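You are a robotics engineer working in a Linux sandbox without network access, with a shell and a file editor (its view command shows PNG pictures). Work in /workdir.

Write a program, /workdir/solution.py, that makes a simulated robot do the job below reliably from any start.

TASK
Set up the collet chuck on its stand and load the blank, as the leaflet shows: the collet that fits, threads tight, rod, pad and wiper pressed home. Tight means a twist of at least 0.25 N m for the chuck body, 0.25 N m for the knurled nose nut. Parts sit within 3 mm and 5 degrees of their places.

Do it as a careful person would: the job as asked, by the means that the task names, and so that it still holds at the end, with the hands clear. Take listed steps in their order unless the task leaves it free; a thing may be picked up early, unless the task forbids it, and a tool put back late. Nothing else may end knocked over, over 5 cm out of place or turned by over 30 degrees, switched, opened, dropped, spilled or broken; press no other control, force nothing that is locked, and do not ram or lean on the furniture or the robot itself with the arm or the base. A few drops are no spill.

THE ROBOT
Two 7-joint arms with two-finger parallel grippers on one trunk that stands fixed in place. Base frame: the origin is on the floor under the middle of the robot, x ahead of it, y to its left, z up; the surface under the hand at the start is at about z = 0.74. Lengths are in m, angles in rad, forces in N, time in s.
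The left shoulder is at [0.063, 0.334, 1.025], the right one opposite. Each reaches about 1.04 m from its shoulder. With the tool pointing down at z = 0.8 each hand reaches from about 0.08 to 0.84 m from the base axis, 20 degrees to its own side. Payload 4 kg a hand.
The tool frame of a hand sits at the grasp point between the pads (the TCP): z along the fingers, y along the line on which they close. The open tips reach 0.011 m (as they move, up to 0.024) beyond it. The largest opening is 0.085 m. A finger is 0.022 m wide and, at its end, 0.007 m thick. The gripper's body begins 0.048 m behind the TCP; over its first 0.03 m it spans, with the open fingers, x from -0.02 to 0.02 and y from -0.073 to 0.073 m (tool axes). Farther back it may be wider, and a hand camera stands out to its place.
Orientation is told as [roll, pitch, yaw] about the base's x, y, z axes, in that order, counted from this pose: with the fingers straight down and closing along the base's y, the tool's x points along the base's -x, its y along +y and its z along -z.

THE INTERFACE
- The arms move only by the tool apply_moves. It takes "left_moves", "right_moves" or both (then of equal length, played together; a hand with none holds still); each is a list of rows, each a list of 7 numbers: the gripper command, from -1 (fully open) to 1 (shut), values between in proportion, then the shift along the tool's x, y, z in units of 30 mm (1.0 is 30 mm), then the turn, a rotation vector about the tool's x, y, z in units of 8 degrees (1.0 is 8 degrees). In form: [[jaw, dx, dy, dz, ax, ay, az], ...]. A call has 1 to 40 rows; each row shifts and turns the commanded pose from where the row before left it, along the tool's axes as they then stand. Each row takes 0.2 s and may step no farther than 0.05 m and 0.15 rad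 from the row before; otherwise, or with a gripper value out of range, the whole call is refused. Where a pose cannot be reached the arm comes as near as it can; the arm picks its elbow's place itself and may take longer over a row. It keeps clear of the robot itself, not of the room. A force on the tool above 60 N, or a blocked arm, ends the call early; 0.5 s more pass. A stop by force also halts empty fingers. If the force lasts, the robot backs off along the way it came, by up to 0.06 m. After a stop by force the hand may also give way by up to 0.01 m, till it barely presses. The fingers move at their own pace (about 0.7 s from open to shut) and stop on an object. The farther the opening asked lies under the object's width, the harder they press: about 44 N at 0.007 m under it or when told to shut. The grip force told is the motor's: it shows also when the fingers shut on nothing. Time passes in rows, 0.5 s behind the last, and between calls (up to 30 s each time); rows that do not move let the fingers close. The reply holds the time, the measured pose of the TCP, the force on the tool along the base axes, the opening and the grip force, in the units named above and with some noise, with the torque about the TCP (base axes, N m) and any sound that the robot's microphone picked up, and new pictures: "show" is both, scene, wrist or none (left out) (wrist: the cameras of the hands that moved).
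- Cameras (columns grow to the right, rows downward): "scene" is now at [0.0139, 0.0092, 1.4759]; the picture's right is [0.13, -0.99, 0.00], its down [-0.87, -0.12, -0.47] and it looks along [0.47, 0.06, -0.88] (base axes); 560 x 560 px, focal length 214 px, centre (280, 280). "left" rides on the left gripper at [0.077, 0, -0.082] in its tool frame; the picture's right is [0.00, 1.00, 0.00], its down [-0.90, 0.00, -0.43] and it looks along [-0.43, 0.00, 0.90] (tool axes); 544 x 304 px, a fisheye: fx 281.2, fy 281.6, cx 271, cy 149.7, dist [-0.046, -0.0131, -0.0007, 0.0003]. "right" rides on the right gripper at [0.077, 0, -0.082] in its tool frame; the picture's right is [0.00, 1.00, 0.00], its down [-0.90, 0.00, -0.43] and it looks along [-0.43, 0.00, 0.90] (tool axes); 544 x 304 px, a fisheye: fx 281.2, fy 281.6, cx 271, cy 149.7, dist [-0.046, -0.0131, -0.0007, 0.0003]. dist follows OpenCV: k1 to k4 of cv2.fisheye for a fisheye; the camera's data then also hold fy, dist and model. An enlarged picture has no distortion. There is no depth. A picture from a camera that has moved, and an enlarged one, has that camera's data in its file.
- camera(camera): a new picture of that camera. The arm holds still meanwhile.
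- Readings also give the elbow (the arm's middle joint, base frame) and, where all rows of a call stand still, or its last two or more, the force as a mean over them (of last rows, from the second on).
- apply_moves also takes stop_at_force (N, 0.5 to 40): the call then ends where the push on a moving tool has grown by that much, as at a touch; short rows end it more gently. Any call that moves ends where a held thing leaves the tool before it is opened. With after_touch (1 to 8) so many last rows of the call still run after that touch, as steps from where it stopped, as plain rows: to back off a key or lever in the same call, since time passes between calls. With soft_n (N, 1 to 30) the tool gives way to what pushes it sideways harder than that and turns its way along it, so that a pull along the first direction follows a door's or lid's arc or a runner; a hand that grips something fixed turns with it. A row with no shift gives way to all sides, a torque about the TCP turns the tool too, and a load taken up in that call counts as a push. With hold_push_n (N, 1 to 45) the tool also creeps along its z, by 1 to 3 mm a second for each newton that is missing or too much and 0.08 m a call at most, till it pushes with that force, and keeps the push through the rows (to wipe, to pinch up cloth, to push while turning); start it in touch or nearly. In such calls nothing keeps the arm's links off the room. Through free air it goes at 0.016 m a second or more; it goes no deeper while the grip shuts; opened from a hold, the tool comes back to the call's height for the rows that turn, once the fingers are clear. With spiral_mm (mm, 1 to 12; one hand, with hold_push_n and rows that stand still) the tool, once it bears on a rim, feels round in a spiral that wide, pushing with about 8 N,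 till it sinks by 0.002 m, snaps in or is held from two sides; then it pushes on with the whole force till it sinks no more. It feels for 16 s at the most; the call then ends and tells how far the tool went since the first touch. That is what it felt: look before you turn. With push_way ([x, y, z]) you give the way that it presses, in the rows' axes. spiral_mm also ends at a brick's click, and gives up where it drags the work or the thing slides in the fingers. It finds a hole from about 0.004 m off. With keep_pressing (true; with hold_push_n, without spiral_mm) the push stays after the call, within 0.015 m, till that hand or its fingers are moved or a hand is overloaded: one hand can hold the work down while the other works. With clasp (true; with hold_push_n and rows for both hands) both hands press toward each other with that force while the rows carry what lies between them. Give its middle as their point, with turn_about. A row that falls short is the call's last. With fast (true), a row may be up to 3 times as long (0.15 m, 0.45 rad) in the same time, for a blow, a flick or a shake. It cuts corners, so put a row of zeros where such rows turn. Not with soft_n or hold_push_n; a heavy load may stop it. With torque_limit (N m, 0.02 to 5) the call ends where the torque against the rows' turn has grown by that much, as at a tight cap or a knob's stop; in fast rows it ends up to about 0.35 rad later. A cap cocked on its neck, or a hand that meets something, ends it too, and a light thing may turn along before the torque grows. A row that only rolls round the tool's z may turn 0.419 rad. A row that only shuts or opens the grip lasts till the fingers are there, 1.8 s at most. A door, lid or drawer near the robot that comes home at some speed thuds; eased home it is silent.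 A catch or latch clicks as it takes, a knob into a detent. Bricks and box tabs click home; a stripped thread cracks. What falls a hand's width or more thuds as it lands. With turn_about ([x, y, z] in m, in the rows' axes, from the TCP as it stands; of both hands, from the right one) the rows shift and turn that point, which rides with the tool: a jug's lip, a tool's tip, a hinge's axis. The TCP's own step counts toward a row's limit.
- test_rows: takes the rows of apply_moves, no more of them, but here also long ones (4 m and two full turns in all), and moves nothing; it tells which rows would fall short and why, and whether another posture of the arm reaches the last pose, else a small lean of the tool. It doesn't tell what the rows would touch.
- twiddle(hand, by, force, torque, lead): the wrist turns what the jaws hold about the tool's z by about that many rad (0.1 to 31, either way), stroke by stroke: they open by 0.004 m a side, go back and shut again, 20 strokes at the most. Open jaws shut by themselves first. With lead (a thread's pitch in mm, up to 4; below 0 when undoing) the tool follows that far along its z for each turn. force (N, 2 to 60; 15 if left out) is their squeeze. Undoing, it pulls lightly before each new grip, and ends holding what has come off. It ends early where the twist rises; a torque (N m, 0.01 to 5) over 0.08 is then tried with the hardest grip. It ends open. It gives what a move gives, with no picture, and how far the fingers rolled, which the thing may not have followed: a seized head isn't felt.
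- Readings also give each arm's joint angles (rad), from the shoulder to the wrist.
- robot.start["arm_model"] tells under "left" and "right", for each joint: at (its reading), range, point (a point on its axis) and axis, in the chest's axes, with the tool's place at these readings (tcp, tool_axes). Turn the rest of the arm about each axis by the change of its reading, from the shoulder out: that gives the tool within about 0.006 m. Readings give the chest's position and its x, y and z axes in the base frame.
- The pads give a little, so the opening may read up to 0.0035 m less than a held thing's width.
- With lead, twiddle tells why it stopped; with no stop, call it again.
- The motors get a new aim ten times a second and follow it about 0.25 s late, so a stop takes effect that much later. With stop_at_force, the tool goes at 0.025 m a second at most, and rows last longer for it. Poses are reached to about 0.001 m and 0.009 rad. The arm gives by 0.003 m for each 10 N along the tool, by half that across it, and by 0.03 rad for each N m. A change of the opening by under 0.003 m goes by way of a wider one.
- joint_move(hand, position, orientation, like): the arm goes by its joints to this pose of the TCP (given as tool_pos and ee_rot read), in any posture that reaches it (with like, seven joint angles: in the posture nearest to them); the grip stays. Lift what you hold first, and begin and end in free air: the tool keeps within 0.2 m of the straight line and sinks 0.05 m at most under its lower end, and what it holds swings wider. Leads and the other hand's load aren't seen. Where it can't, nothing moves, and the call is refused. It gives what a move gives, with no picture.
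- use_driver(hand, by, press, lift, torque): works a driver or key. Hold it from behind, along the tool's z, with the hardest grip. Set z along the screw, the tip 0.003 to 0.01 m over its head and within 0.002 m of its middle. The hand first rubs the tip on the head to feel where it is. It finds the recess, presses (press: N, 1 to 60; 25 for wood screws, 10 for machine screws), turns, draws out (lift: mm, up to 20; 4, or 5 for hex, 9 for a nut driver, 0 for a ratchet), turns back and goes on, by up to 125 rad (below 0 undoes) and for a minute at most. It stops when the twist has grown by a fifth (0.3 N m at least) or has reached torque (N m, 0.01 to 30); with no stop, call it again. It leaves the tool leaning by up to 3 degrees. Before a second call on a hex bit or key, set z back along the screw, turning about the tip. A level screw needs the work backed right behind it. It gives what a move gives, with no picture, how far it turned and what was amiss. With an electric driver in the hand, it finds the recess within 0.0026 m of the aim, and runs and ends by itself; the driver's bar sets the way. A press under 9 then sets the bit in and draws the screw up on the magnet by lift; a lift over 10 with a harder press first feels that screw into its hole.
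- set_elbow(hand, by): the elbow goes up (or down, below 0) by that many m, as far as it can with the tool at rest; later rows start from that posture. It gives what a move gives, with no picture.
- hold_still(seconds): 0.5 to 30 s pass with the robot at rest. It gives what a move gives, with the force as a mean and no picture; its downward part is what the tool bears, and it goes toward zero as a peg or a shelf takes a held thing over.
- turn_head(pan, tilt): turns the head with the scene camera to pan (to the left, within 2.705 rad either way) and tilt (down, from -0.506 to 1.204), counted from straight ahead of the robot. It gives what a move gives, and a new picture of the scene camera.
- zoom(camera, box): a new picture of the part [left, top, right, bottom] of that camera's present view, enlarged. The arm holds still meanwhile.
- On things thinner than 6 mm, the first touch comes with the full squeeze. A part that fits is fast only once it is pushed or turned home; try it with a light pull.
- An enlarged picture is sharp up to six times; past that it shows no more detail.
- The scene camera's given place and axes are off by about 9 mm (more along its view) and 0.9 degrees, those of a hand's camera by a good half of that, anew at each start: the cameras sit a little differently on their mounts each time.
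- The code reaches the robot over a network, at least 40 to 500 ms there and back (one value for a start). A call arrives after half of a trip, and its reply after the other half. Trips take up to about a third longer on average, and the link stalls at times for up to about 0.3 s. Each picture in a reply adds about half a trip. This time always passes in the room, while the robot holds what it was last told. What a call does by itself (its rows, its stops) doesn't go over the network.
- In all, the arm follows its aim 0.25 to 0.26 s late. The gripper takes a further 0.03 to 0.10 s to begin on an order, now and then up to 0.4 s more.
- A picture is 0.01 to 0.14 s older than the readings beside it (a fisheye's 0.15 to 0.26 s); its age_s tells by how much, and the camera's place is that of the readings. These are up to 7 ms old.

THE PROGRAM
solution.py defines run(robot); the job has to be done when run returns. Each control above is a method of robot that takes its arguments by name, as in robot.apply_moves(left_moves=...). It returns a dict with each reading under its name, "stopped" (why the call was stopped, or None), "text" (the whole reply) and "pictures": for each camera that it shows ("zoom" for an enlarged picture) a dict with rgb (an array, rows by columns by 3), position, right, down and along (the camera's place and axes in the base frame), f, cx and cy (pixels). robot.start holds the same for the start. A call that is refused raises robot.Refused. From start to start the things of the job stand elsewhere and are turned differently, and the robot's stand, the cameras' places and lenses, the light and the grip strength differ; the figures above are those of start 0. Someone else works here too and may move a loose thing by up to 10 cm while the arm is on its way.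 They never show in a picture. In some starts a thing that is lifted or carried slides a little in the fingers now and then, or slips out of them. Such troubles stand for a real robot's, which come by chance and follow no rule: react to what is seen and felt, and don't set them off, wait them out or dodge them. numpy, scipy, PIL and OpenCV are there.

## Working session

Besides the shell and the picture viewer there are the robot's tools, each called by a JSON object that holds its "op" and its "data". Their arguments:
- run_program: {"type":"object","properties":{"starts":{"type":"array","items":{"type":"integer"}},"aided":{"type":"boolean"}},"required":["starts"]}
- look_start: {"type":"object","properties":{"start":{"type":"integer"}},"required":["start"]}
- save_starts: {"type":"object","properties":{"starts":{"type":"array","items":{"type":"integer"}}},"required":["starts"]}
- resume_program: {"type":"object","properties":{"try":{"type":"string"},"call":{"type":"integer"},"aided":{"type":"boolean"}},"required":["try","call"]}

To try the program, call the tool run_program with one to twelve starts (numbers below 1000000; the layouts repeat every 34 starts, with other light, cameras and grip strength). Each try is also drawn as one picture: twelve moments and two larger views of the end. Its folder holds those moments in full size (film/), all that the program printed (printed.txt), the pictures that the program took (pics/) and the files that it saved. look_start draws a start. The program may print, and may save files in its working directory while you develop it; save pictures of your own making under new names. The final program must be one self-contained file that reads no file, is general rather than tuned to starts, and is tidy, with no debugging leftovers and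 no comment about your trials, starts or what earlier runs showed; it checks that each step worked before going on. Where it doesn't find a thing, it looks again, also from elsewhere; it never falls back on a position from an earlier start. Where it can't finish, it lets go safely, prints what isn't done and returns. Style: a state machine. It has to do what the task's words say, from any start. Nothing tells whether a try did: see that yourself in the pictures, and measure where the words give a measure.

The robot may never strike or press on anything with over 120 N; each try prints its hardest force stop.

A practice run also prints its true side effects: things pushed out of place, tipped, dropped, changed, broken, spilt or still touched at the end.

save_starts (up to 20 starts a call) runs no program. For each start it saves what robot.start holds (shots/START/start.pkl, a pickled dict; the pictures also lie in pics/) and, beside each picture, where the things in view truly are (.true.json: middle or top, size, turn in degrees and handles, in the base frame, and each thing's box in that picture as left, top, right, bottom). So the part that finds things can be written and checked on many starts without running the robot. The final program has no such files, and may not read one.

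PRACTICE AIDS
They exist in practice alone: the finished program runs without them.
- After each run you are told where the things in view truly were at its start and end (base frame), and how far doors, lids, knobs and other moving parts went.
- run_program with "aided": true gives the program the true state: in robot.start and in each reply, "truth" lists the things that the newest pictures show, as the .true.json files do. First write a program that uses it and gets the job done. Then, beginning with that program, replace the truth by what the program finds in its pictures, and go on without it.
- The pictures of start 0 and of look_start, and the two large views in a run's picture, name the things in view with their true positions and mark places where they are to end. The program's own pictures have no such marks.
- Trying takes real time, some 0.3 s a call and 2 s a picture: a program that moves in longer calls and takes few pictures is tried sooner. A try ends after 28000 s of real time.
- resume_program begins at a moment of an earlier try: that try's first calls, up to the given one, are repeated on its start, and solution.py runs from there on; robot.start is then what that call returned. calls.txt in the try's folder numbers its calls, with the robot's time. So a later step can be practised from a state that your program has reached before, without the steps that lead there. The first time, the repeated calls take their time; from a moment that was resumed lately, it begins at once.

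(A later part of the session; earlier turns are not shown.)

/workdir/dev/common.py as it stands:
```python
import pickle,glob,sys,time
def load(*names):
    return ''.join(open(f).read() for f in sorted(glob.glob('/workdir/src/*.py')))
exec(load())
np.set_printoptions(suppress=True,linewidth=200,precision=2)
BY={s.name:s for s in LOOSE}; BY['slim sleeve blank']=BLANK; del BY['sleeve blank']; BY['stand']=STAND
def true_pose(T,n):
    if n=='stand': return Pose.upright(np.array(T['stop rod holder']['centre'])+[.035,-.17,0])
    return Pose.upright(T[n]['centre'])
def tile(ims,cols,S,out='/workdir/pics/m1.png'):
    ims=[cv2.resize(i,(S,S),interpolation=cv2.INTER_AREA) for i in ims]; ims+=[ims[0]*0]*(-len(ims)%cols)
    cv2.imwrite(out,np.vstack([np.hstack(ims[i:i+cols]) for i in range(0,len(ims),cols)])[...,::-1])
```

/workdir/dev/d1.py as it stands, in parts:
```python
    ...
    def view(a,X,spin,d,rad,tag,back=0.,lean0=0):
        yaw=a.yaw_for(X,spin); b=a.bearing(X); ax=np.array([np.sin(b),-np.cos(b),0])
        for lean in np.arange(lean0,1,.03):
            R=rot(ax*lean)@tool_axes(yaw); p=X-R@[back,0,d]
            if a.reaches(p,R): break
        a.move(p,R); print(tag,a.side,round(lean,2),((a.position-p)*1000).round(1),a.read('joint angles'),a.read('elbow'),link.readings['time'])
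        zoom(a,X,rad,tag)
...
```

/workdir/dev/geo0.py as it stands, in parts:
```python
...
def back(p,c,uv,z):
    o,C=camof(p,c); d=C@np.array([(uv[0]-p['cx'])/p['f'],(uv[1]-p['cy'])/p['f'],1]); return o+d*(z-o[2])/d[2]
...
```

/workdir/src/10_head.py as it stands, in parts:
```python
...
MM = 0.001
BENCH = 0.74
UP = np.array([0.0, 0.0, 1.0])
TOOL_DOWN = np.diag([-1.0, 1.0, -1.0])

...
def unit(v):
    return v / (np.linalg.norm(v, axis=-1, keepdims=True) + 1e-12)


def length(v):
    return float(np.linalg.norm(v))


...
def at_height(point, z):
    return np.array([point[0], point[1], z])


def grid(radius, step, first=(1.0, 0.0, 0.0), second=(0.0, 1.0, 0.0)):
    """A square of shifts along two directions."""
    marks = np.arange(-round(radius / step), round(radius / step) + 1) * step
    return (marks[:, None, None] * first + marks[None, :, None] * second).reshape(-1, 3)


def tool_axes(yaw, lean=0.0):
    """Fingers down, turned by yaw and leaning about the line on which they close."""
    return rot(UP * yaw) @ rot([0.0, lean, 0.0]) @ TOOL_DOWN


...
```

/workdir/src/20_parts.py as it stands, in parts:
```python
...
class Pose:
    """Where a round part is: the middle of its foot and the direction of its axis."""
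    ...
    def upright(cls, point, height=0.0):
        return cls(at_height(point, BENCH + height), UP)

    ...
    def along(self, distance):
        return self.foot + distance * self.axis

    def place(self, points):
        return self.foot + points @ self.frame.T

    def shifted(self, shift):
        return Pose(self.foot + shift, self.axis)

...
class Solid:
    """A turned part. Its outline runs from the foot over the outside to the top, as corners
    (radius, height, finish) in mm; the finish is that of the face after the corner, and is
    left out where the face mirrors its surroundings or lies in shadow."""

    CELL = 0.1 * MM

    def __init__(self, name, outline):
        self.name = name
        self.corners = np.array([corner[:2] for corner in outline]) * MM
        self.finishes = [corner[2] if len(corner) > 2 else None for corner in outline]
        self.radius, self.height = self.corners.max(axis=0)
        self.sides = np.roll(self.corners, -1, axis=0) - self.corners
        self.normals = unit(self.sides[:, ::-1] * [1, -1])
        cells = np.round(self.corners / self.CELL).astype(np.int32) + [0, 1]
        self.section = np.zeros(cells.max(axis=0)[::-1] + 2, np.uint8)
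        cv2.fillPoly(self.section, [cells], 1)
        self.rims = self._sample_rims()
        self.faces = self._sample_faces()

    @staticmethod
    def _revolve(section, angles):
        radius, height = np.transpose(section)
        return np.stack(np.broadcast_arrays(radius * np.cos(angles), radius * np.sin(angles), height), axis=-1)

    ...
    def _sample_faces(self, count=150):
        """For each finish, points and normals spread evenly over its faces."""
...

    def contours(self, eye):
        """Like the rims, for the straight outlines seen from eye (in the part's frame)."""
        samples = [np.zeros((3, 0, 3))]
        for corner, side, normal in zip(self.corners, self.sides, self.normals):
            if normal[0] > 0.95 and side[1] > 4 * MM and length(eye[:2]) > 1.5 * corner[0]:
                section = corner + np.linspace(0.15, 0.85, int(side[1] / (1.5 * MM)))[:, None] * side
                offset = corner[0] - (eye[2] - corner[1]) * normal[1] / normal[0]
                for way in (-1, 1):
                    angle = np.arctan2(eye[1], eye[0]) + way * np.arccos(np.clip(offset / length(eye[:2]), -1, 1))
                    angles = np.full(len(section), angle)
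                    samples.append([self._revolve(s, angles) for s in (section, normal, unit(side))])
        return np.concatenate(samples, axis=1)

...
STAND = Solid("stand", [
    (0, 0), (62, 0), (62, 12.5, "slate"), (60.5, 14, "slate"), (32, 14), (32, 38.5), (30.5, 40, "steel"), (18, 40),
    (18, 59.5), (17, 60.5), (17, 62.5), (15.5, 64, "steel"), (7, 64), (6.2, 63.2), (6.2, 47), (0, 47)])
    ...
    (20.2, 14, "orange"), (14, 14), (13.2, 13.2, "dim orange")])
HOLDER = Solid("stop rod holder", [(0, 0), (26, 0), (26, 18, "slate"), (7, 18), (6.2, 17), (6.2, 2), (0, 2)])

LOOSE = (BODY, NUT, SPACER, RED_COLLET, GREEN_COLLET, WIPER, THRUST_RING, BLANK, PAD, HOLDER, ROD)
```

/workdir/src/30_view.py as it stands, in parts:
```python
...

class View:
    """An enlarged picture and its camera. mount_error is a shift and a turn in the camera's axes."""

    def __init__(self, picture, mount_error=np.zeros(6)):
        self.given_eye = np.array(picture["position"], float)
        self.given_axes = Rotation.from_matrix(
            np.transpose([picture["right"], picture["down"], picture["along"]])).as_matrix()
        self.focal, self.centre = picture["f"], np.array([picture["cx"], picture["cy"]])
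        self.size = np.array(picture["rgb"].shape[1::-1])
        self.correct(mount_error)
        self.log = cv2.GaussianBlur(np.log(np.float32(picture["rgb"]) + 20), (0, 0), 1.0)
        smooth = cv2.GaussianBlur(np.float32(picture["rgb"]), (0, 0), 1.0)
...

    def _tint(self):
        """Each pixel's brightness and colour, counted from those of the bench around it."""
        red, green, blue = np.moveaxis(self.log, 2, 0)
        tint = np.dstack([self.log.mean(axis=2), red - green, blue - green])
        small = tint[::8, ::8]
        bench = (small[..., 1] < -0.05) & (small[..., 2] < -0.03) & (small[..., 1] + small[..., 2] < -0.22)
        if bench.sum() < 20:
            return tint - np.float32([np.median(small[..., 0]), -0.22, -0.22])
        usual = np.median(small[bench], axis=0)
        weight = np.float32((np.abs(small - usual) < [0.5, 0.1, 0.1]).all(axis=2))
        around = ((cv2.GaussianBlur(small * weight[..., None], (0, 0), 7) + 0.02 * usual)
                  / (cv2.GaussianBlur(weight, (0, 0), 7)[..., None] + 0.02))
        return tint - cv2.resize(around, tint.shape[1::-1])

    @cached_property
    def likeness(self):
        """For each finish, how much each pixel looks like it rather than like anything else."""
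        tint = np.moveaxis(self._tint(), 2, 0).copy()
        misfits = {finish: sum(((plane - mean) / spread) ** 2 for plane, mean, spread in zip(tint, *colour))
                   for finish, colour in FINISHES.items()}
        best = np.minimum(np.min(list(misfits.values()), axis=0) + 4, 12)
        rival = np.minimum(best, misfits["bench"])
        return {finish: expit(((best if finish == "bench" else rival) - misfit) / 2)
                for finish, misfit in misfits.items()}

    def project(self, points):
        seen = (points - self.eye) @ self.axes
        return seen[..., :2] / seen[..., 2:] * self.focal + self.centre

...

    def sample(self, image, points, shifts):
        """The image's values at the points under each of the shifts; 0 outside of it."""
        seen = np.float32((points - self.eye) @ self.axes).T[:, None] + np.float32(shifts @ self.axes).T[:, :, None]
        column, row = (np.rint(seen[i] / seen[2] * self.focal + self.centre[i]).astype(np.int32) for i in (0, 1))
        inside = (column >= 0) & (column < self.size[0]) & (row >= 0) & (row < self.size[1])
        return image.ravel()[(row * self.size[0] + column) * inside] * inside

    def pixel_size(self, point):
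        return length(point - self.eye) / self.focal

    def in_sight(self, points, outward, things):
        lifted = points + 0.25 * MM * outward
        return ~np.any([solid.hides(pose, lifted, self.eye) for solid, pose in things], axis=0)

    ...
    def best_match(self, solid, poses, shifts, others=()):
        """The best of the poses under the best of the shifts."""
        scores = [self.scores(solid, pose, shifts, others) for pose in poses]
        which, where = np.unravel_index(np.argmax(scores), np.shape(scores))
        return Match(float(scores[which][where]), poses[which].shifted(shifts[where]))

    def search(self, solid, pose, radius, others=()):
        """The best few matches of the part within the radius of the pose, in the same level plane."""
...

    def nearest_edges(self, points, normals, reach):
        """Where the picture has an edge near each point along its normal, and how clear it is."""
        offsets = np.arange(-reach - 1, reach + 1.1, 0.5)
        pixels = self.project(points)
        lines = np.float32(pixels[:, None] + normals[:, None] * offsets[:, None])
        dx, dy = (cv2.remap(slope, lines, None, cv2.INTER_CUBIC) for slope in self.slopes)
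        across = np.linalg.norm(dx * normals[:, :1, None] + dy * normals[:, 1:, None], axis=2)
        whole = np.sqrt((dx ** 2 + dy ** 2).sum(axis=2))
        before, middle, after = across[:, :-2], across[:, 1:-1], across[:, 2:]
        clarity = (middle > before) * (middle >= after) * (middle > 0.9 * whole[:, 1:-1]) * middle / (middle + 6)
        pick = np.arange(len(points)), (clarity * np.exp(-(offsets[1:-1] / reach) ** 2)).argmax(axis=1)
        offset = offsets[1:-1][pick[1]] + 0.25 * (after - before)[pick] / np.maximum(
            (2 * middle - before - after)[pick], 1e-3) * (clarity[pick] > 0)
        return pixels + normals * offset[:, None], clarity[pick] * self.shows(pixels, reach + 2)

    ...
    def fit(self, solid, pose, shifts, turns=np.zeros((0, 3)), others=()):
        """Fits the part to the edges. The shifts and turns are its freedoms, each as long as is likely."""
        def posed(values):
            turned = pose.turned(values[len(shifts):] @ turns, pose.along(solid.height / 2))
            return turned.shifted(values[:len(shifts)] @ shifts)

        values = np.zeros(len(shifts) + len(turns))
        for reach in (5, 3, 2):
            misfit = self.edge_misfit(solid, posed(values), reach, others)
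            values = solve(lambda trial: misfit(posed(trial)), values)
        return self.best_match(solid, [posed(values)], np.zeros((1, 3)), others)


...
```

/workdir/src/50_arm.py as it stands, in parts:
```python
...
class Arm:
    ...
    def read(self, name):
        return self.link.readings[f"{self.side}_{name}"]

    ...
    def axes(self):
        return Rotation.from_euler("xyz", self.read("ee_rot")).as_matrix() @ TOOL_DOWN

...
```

```bash
cd /workdir && ls runs/008_start3 runs/008_start3/pics | head -30; cat runs/008_start3/pics/*20*.json | head -50; head -c 1500 runs/008_start3/calls.txt; df -h /workdir | tail -1; python3 - <<'E'
import pickle
s=pickle.load(open('/workdir/shots/0/start.pkl','rb'))
print(s['arm_model']['left']['range'],s['arm_model']['right']['range']); print({k:v for k,v in s['pictures']['left'].items() if k!='rgb'})
import glob
for f in sorted(glob.glob('/workdir/shots/*/start.pkl')):
    s=pickle.load(open(f,'rb')); print(s['left_tool_pos'],s['right_tool_pos'],s['chest position'])
E
```

```text
runs/008_start3:
calls.txt
film
film.png
log.pkl
pics
printed.txt
solution.py

runs/008_start3/pics:
000_left.json
000_left.png
000_right.json
000_right.png
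000_scene.json
000_scene.png
004_scene.json
004_scene.png
005_zoom.json
005_zoom.png
006_zoom.json
006_zoom.png
007_zoom.json
007_zoom.png
008_zoom.json
008_zoom.png
009_zoom.json
009_zoom.png
010_zoom.json
010_zoom.png
{"position": [0.4773, 0.0216, 0.9366], "right": [-0.127, 0.9735, -0.1898], "down": [0.758, 0.2187, 0.6146], "along": [0.6398, -0.0659, -0.7657], "f": 643.5, "cx": 268.8, "cy": 289.7, "age_s": 0.173}1 3.2 s apply_moves
2 6.5 s apply_moves
3 7.7 s turn_head
4 7.9 s zoom
5 8.2 s zoom
6 8.4 s zoom
7 8.7 s zoom
8 8.9 s zoom
9 9.2 s zoom
10 13.1 s apply_moves
11 13.2 s zoom
12 15.6 s apply_moves
13 15.7 s zoom
14 18.1 s apply_moves
15 18.2 s zoom
16 22.2 s apply_moves
17 22.3 s zoom
18 24.3 s apply_moves
19 24.4 s zoom
20 26.2 s apply_moves
21 26.3 s zoom
22 27.7 s apply_moves
23 27.8 s zoom
24 29.6 s apply_moves
25 29.8 s zoom
26 31.1 s apply_moves
27 33.8 s apply_moves
28 38.4 s apply_moves
29 38.5 s zoom
30 41.7 s apply_moves
31 41.8 s zoom
32 44.2 s apply_moves
33 44.3 s zoom
34 48.3 s apply_moves
35 48.4 s zoom
36 50.7 s apply_moves
37 50.8 s zoom
38 53.3 s apply_moves
39 53.5 s zoom
40 56.2 s apply_moves
41 56.4 s zoom
42 58.4 s apply_moves
43 58.5 s zoom
44 60.3 s apply_moves
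45 60.4 s zoom
46 63.0 s apply_moves
47 63.1 s zoom
48 64.8 s apply_moves
49 68.5 s apply_moves
/dev/vda        252G  2.0G   80G   3% /
[[-3.05433, 3.05433], [-2.19911, 2.19911], [-3.05433, 3.05433], [0.03491, 2.53073], [-3.05433, 3.05433], [-2.04204, 2.04204], [-3.05433, 3.05433]] [[-3.05433, 3.05433], [-2.19911, 2.19911], [-3.05433, 3.05433], [0.03491, 2.53073], [-3.05433, 3.05433], [-2.04204, 2.04204], [-3.05433, 3.05433]]
{'position': array([0.3964, 0.3635, 1.1047]), 'right': array([-5.e-04,  1.e+00,  0.e+00]), 'down': array([9.029e-01, 4.000e-04, 4.299e-01]), 'along': array([ 4.299e-01,  2.000e-04, -9.029e-01]), 'f': 281.2, 'cx': 271.0, 'cy': 149.7, 'fy': 281.6, 'dist': array([-0.046 , -0.0131, -0.0007,  0.0003]), 'model': 'fisheye', 'age_s': 0.204}
[0.4741, 0.3643, 1.022] [0.522, -0.1516, 1.0361] [0.0, -0.0, 1.0249]
[0.4841, 0.3986, 1.0911] [0.3762, -0.0037, 1.088] [-0.0001, 0.0001, 1.0248]
[0.4498, 0.0953, 1.03] [0.4894, -0.303, 1.0599] [-0.0, 0.0, 1.0247]
[0.478, 0.2584, 1.0412] [0.4399, -0.1342, 1.1044] [-0.0, 0.0001, 1.0248]
[0.4641, 0.2831, 1.0815] [0.4284, -0.1671, 1.0852] [-0.0001, 0.0001, 1.0248]
[0.4178, 0.1923, 1.086] [0.5157, -0.1717, 1.0094] [-0.0001, 0.0001, 1.0247]
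[0.4691, 0.2742, 1.1091] [0.4524, -0.0818, 1.0754] [-0.0001, 0.0001, 1.0247]
[0.5165, 0.1697, 1.0233] [0.4802, -0.2544, 1.0348] [0.0, 0.0001, 1.0249]
[0.4727, 0.3768, 1.0523] [0.4481, -0.1032, 1.1024] [0.0, -0.0, 1.0248]
[0.4227, 0.3422, 1.0949] [0.3757, -0.0174, 1.0503] [0.0001, -0.0, 1.0247]
[0.4062, 0.2155, 1.1092] [0.4378, -0.1409, 1.0959] [0.0002, 0.0001, 1.0249]
[0.4448, 0.1164, 1.0972] [0.4889, -0.2374, 1.0333] [0.0001, -0.0001, 1.025]
[0.4424, 0.3161, 1.0877] [0.455, -0.0673, 1.0871] [0.0003, -0.0001, 1.0248]
[0.4259, 0.1736, 1.0958] [0.4223, -0.1821, 1.0822] [0.0002, -0.0001, 1.0249]
[0.4768, 0.2615, 1.0512] [0.4992, -0.2144, 1.0181] [0.0, -0.0001, 1.0249]
[0.4267, 0.1712, 1.0631] [0.4175, -0.1928, 1.0753] [0.0, -0.0, 1.0247]
[0.4064, 0.2151, 1.0939] [0.4229, -0.1811, 1.0788] [0.0, -0.0001, 1.0249]
[0.4243, 0.1769, 1.0729] [0.4941, -0.2267, 1.053] [-0.0001, -0.0001, 1.0248]
```

```bash
cd /workdir && cut -c1-420 runs/005_start0/printed.txt | head -24; grep -A14 'over orange' runs/007_start0/printed.txt | cut -c1-330 | head -30; tail -12 runs/007_start0/printed.txt | cut -c1-330
```

```text
#1 push t=125.8 p=[0.5952,0.1597,0.8436] r=[0.0,-0.004,-0.796] F=[2.9,0.9,2.5] M=[-0.09,0.2,-0.04] w=0.0539 g=43.4
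    truth chuck body [0.595, 0.16, 0.831] tilt 0 yaw -110.0 [0.8, 0.863]
#3 turn t=129.1 p=[0.5946,0.1598,0.8426] r=[0.002,0.003,-2.473] F=[1.3,0.5,4.1] M=[0.2,0.18,0.05] w=0.0539 g=43.5
    truth chuck body [0.595, 0.16, 0.831] tilt 0 yaw 154.0 [0.8, 0.862]
#5 turn t=132.5 p=[0.5949,0.1601,0.8416] r=[-0.003,-0.004,2.135] F=[2.2,2.4,3.3] M=[0.05,-0.01,-0.06] w=0.0539 g=43.4
    truth chuck body [0.595, 0.16, 0.83] tilt 0 yaw 57.0 [0.799, 0.861]
#7 tw t=165.1 p=[0.5949,0.1592,0.8384] r=[0.0,-0.003,2.14] F=[0.3,-0.3,-0.6] M=[0.02,0.0,-0.04] w=0.0684 g=0.1 fingers rolled: 6.283 strokes: 4
    truth chuck body [0.595, 0.16, 0.826] tilt 0 yaw 56.0 [0.795, 0.857]
{'stopped': None, 'time': 165.1, 'chest position': [0.0, -0.0, 1.0249], 'chest axes': [[1.0, 0.0, 0.0], [0.0, 1.0, 0.0], [0.0, 0.0, 1.0]], 'head pan, tilt': [0.133, 1.079], 'fingers rolled': 6.283, 'strokes': 4, 'pictures': {}}
#9 tw t=197.7 p=[0.5951,0.1599,0.8361] r=[-0.005,-0.009,2.14] F=[-0.3,0.3,0.0] M=[0.03,0.0,0.02] w=0.0684 g=0.0 fingers rolled: 6.283 strokes: 4
    truth chuck body [0.595, 0.16, 0.823] tilt 0 yaw 55.0 [0.792, 0.854]
#11 tw t=224.4 p=[0.5951,0.1601,0.8347] r=[0.0,-0.002,2.222] F=[0.9,1.1,0.0] M=[0.0,0.0,-0.01] w=0.067 g=0.0 fingers rolled: 2.827 strokes: 4 stopped: the twist at the wrist rose to the torque asked for
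    truth chuck body [0.595, 0.16, 0.821] tilt 0 yaw -120.0 [0.79, 0.852]
#13 tw t=239.1 p=[0.5951,0.1599,0.8347] r=[-0.004,-0.004,1.63] F=[-0.4,-0.2,-0.3] M=[-0.01,-0.01,0.01] w=0.0676 g=0.0 fingers rolled: 0.489 strokes: 2 stopped: the twist at the wrist rose to the torque asked for
    truth chuck body [0.595, 0.16, 0.821] tilt 0 yaw -120.0 [0.79, 0.852]
#15 tw t=251.1 p=[0.5952,0.1597,0.8345] r=[-0.006,-0.005,1.642] F=[0.5,-0.4,0.2] M=[0.0,0.03,-0.02] w=0.0685 g=0.0 fingers rolled: 0.0 strokes: 2 stopped: the twist at the wrist rose to the torque asked for
    truth chuck body [0.595, 0.16, 0.821] tilt 0 yaw -120.0 [0.79, 0.852]
#17 tw t=263.1 p=[0.5951,0.1597,0.8344] r=[0.0,-0.002,1.647] F=[-0.1,0.8,-0.4] M=[0.01,0.02,0.02] w=0.0685 g=0.1 fingers rolled: 0.0 strokes: 2 stopped: the twist at the wrist rose to the torque asked for
    truth chuck body [0.595, 0.16, 0.821] tilt 0 yaw -120.0 [0.79, 0.852]
#19 tw t=275.2 p=[0.5948,0.1602,0.8339] r=[0.0,0.002,1.639] F=[0.2,0.1,-0.4] M=[-0.02,0.01,-0.02] w=0.0685 g=0.1 fingers rolled: 0.0 strokes: 2 stopped: the twist at the wrist rose to the torque asked for
    truth chuck body [0.595, 0.16, 0.821] tilt 0 yaw -120.0 [0.79, 0.852]
#113 grip t=427.2 p=[0.6556,-0.0041,0.7702] r=[0.0,0.002,-0.803] F=[-0.5,0.6,0.9] M=[0.0,-0.03,0.01] w=0.0416 g=43.3
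#114 lift t=428.5 p=[0.6547,-0.0031,0.8015] r=[-0.005,-0.004,-0.803] F=[-0.2,-1.4,-0.4] M=[0.0,-0.01,0.03] w=0.0416 g=43.4
    truth orange wiper ring [0.654, -0.003, 0.778] tilt 0 yaw 6.0 [0.771, 0.785]
#119 over t=434.2 p=[0.5963,0.1599,0.941] r=[0.004,0.003,-0.804] F=[-0.4,-0.1,-0.3] M=[0.01,-0.02,-0.02] w=0.0416 g=43.5
    truth orange wiper ring [0.596, 0.16, 0.918] tilt 0 yaw 6.0 [0.911, 0.925]
#121 foot 166.1 t=435.9 p=[0.5964,0.1596,0.9359] r=[0.004,0.003,-0.806] F=[0.2,-0.5,0.1] M=[-0.03,-0.01,0.01] w=0.0416 g=43.2 stopped in row 4 (left hand): the force on the tool changed by as much as was asked; the commanded pose now lies on the row's line, as far along as the tool got
#122 push foot 165.5 t=438.2 p=[0.5965,0.1601,0.9353] r=[-0.003,-0.002,-0.798] F=[-2.6,-1.9,8.7] M=[-0.01,0.19,-0.02] w=0.0416 g=43.6
    truth orange wiper ring [0.596, 0.16, 0.912] tilt 1 yaw 6.0 [0.904, 0.92]
#124 push foot 136.1 t=440.7 p=[0.5959,0.1598,0.9059] r=[0.0,-0.003,-0.799] F=[-2.1,-0.7,5.3] M=[0.0,-0.02,-0.04] w=0.0416 g=43.9
#125 push foot 131.4 t=442.9 p=[0.5956,0.1595,0.9012] r=[0.0,-0.007,-0.798] F=[-11.4,1.2,31.2] M=[0.05,0.26,0.05] w=0.0416 g=43.2 heard: snap
#126 push foot 131.4 t=445.2 p=[0.5956,0.1595,0.9012] r=[0.0,-0.005,-0.798] F=[-11.5,0.2,31.3] M=[0.05,0.3,0.01] w=0.0416 g=43.6
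    truth orange wiper ring [0.595, 0.16, 0.881] tilt 0 yaw 6.0 [0.874, 0.888]
```

```bash
cd /workdir && python3 - <<'E'
s=open('src/10_head.py').read()
a=s.index('def grid('); b=s.index('def tool_axes')
s=s[:a]+'''def lattice(*spans):
    """All sums of shifts along the spans, each given as (direction, radius, step)."""
    shifts = np.zeros((1, 3))
    for direction, radius, step in spans:
        marks = np.arange(-round(radius / step), round(radius / step) + 1) * step
        shifts = (shifts[:, None] + np.outer(marks, direction)).reshape(-1, 3)
    return shifts


def level_grid(radius, step):
    return lattice((LEVEL[0], radius, step), (LEVEL[1], radius, step))


'''+s[b:]
s=s.replace("TOOL_DOWN = np","LEVEL = np.eye(3)[:2]\nTOOL_DOWN = np")
open('src/10_head.py','w').write(s)

s=open('src/20_parts.py').read()
s=s.replace('''    def __init__(self, name, outline):
''','''    def __init__(self, name, outline, bulk=1.0):
''').replace('''        self.faces = self._sample_faces()
''','''        self.faces = self._sample_faces()
        self.shell = self._sample_shell() * [bulk, bulk, 1]
''').replace('''    def contours(self''','''    def _sample_shell(self):
        """Points all over the outside, for keeping clear of it."""
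        rings = [self._revolve(point, np.linspace(0, 2 * np.pi, int(point[0] / MM) + 4, endpoint=False))
                 for corner, side, normal in zip(self.corners, self.sides, self.normals) if normal.max() > 0.1
                 for point in np.linspace(corner, corner + side, int(length(side) / (10 * MM)) + 1, endpoint=False)]
        return np.concatenate(rings)

    def contours(self''').replace('''left out where the face mirrors its surroundings or lies in shadow."""''','''left out where the face mirrors its surroundings or lies in shadow. A thing that is not
    quite round takes up bulk times its radius."""''')
s=s.replace('''HOLDER = Solid("stop rod holder", [(0, 0), (26, 0), (26, 18, "slate"), (7, 18), (6.2, 17), (6.2, 2), (0, 2)])''','''HOLDER = Solid("stop rod holder", [
    (0, 0), (26, 0), (26, 18, "slate"), (7, 18), (6.2, 17), (6.2, 2), (0, 2)], bulk=1.36)''')
open('src/20_parts.py','w').write(s)

s=open('src/30_view.py').read()
s=s.replace(' grid(',' level_grid(')
s=s.replace('''    def _tint(self)''','''    @cached_property
    def tint(self)''').replace('''        tint = np.moveaxis(self._tint(), 2, 0).copy()
''','''        tint = np.moveaxis(self.tint, 2, 0).copy()
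''').replace('''        best = np.minimum(np.min(list(misfits.values()), axis=0) + 4, 12)
        rival = np.minimum(best, misfits["bench"])
        return {finish: expit(((best if finish == "bench" else rival) - misfit) / 2)
                for finish, misfit in misfits.items()}
''','''        rival = np.minimum(np.min(list(misfits.values()), axis=0) + 4, np.minimum(misfits["bench"], 12))
        return {finish: expit((rival - misfit) / 2) for finish, misfit in misfits.items()}

    @cached_property
    def bare(self):
        """The pixels that may be bench, lit or in shadow."""
        return (self.tint[..., 0] < 0.4) & (np.abs(self.tint[..., 1:]) < 0.17).all(axis=2)

    @property
    def footprint(self):
        """The point of the bench in the middle of the picture, and how far the picture reaches around it."""
        ray = self.axes @ [*((self.size / 2 - self.centre) / self.focal), 1]
        middle = self.eye + ray * (BENCH - self.eye[2]) / ray[2]
        return middle, 0.62 * self.size.max() * self.pixel_size(middle)
''')
s=s.replace("def sample(self, image, points, shifts):","def sample(self, image, points, shifts=lattice()):")
s=s.replace("return self.best_match(solid, [posed(values)], np.zeros((1, 3)), others)","return self.best_match(solid, [posed(values)], lattice(), others)")
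s=s.replace('''    def nearest_edges(''','''    def settle(self, solid, pose, others=()):
        """The best match close to the pose, which may be off along the line of sight as well."""
        step = self.pixel_size(pose.foot)
        shifts = lattice((self.axes[:, 0], 3 * MM, 1.5 * step), (self.axes[:, 1], 3 * MM, 1.5 * step),
                         (unit(pose.along(solid.height / 2) - self.eye), 20 * MM, 2 * MM))
        return self.best_match(solid, [pose], shifts, others)

    def on_bench(self, solid, pose):
        """Whether there is bench around the part, as there is not around one printed on the leaflet."""
        angles = np.linspace(0, 2 * np.pi, 36, endpoint=False)
        ring = (at_height(pose.along(solid.height / 2), BENCH)
                + (solid.radius + 12 * MM) * np.transpose([np.cos(angles), np.sin(angles)]) @ LEVEL)
        ring = ring[self.in_sight(ring, UP, [(solid, pose)])]
        return self.sample(self.bare, ring).sum() > 0.6 * len(ring)

    def nearest_edges(''')
open('src/30_view.py','w').write(s)
E
cat > src/40_bench.py <<'E'
# ---------------------------------------------------------------- the bench

class Bench:
    """What is known of the bench: the stand with the parts seated on it, the loose things,
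    and the wall that the leaflet and the cartons make at the back."""

    LEAFLET_HEIGHT, LEAFLET_SLOPE, CARTON_HEIGHT = 0.27, 0.7, 0.12

    def __init__(self):
        self.stand = None
        self.seats = {STAND: 0.0}
        self.loose = {}
        self.wall = np.zeros((0, 3))

    @property
    def top(self):
        """The height of the stack over the bench."""
        return max(seat + solid.height for solid, seat in self.seats.items())

    def stack(self, stand):
        return [(solid, Pose.upright(stand.foot, seat)) for solid, seat in self.seats.items()]

    def shift(self, shift):
        self.stand = self.stand.shifted(shift)
        self.loose = {solid: pose.shifted(shift) for solid, pose in self.loose.items()}
        self.wall = self.wall + shift

    def obstacles(self, without=None):
        things = [*self.stack(self.stand), *self.loose.items()]
        return np.concatenate([self.wall] + [pose.place(solid.shell) for solid, pose in things if solid is not without])

    def observe(self, views):
        """Notes and returns the loose things that stand upright in the views."""
        matches = [(match, solid) for view in views for solid in LOOSE if solid not in self.seats
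                   for match in view.search(solid, Pose.upright(view.footprint[0]), view.footprint[1])
                   if match.score > SEEN and view.on_bench(solid, match.pose)]
        found = {STAND: self.stand}
        for match, solid in sorted(matches, key=lambda entry: -entry[0].score):
            if solid not in found and all(length(match.pose.foot - pose.foot) > 0.9 * (solid.radius + other.radius)
                                          for other, pose in found.items()):
                found[solid] = self.loose[solid] = match.pose
        return found

    def find_wall(self, views):
        """Behind the stand, finds where the bare bench ends."""
        xs, ys = self.stand.foot[0] + np.arange(0.1, 0.45, 0.005), np.arange(-0.7, 0.7, 0.01)
        cells = np.array([(x, y, BENCH) for y in ys for x in xs])
        covered, paper = (np.any([view.sample(mask(view), cells) for view in views], axis=0).reshape(len(ys), -1)
                          for mask in (lambda view: ~view.bare,
                                       lambda view: (view.tint[..., 0] > 0.4) & (view.tint[..., 2] > 0)))
        covered = cv2.morphologyEx(cv2.medianBlur(np.uint8(covered), 5), cv2.MORPH_OPEN, np.ones((9, 3)))
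        paper = cv2.blur(paper.mean(axis=1), (1, 5)).ravel() > 0.25
        self.wall = np.reshape([
            (xs[row.argmax()] + leaflet * self.LEAFLET_SLOPE * height, y, BENCH + height)
            for y, row, leaflet in zip(ys, covered, paper) if row.any()
            for height in np.arange(0, self.LEAFLET_HEIGHT if leaflet else self.CARTON_HEIGHT, 0.015)], (-1, 3))


E
python3 - <<'E'
s=open('/workdir/src/30_view.py').read()
s=s.replace('''}


class View''','''}
SEEN = 0.45  # the score from which a match counts


class View''')
open('/workdir/src/30_view.py','w').write(s)
E
cat > dev/t5.py <<'E'
exec(open('dev/common.py').read())
ims=[]
for s in range(1,13):
    L=pickle.load(open(f'runs/008_start{s}/log.pkl','rb')); T=L[-1]['truth']
    V=[View(l['pic']) for l in L if l['tag']=='tile']
    b=Bench(); b.stand=max(m for v in V for m in v.search(STAND,Pose.upright(v.footprint[0]),v.footprint[1])).pose
    b.observe(V); b.find_wall(V)
    sc=View(L[0]['pic']); im=cv2.resize(L[0]['pic']['rgb'],None,fx=2,fy=2)
    for u in sc.project(b.wall): cv2.circle(im,tuple((u*2).astype(int)),0,(255,0,255),-1)
    ims.append(im[300:700,200:920])
    b.shift(true_pose(T,'stand').foot-b.stand.foot)
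    print(s,[round(length(b.loose[so].foot-true_pose(T,n).foot)*1000) if so in b.loose else None for n,so in BY.items() if n!='stand'])
cv2.imwrite('pics/m1.png',np.vstack([np.hstack(ims[i:i+3]) for i in range(0,12,3)])[...,::-1])
E
time python3 dev/t5.py
```

```text
1 [4, 2, 4, 1, 1, 5, 7, 4, 3, 1, 3]
2 [4, 2, 4, 4, 4, 5, 2, 5, 4, 2, 3]
3 [3, 3, 2, 2, 2, 2, 1, 4, 2, 2, 3]
4 [12, 0, 3, 1, 1, 1, 4, 6, 4, 14, 2]
5 [7, 3, 3, 2, 3, 7, 6, 3, 3, 4, 1]
6 [6, 5, 4, 4, 3, 2, 11, 4, 4, 12, 2]
7 [11, 5, 3, 6, 3, 3, 9, 4, 4, 1, 9]
8 [5, 4, 2, 4, 3, 4, 2, 3, 2, 1, 3]
9 [3, 6, 10, 6, 3, 3, 4, 2, 4, 3, 9]
10 [1, 3, 4, 5, 2, 3, 6, 3, 2, 3, 3]
11 [1, 5, 1, 2, 2, 3, 5, 3, 1, 0, 2]
12 [7, 2, 4, 6, 4, 3, 7, 2, 3, 1, 8]
real	3m37.427s
user	5m25.414s
sys	0m34.160s
```

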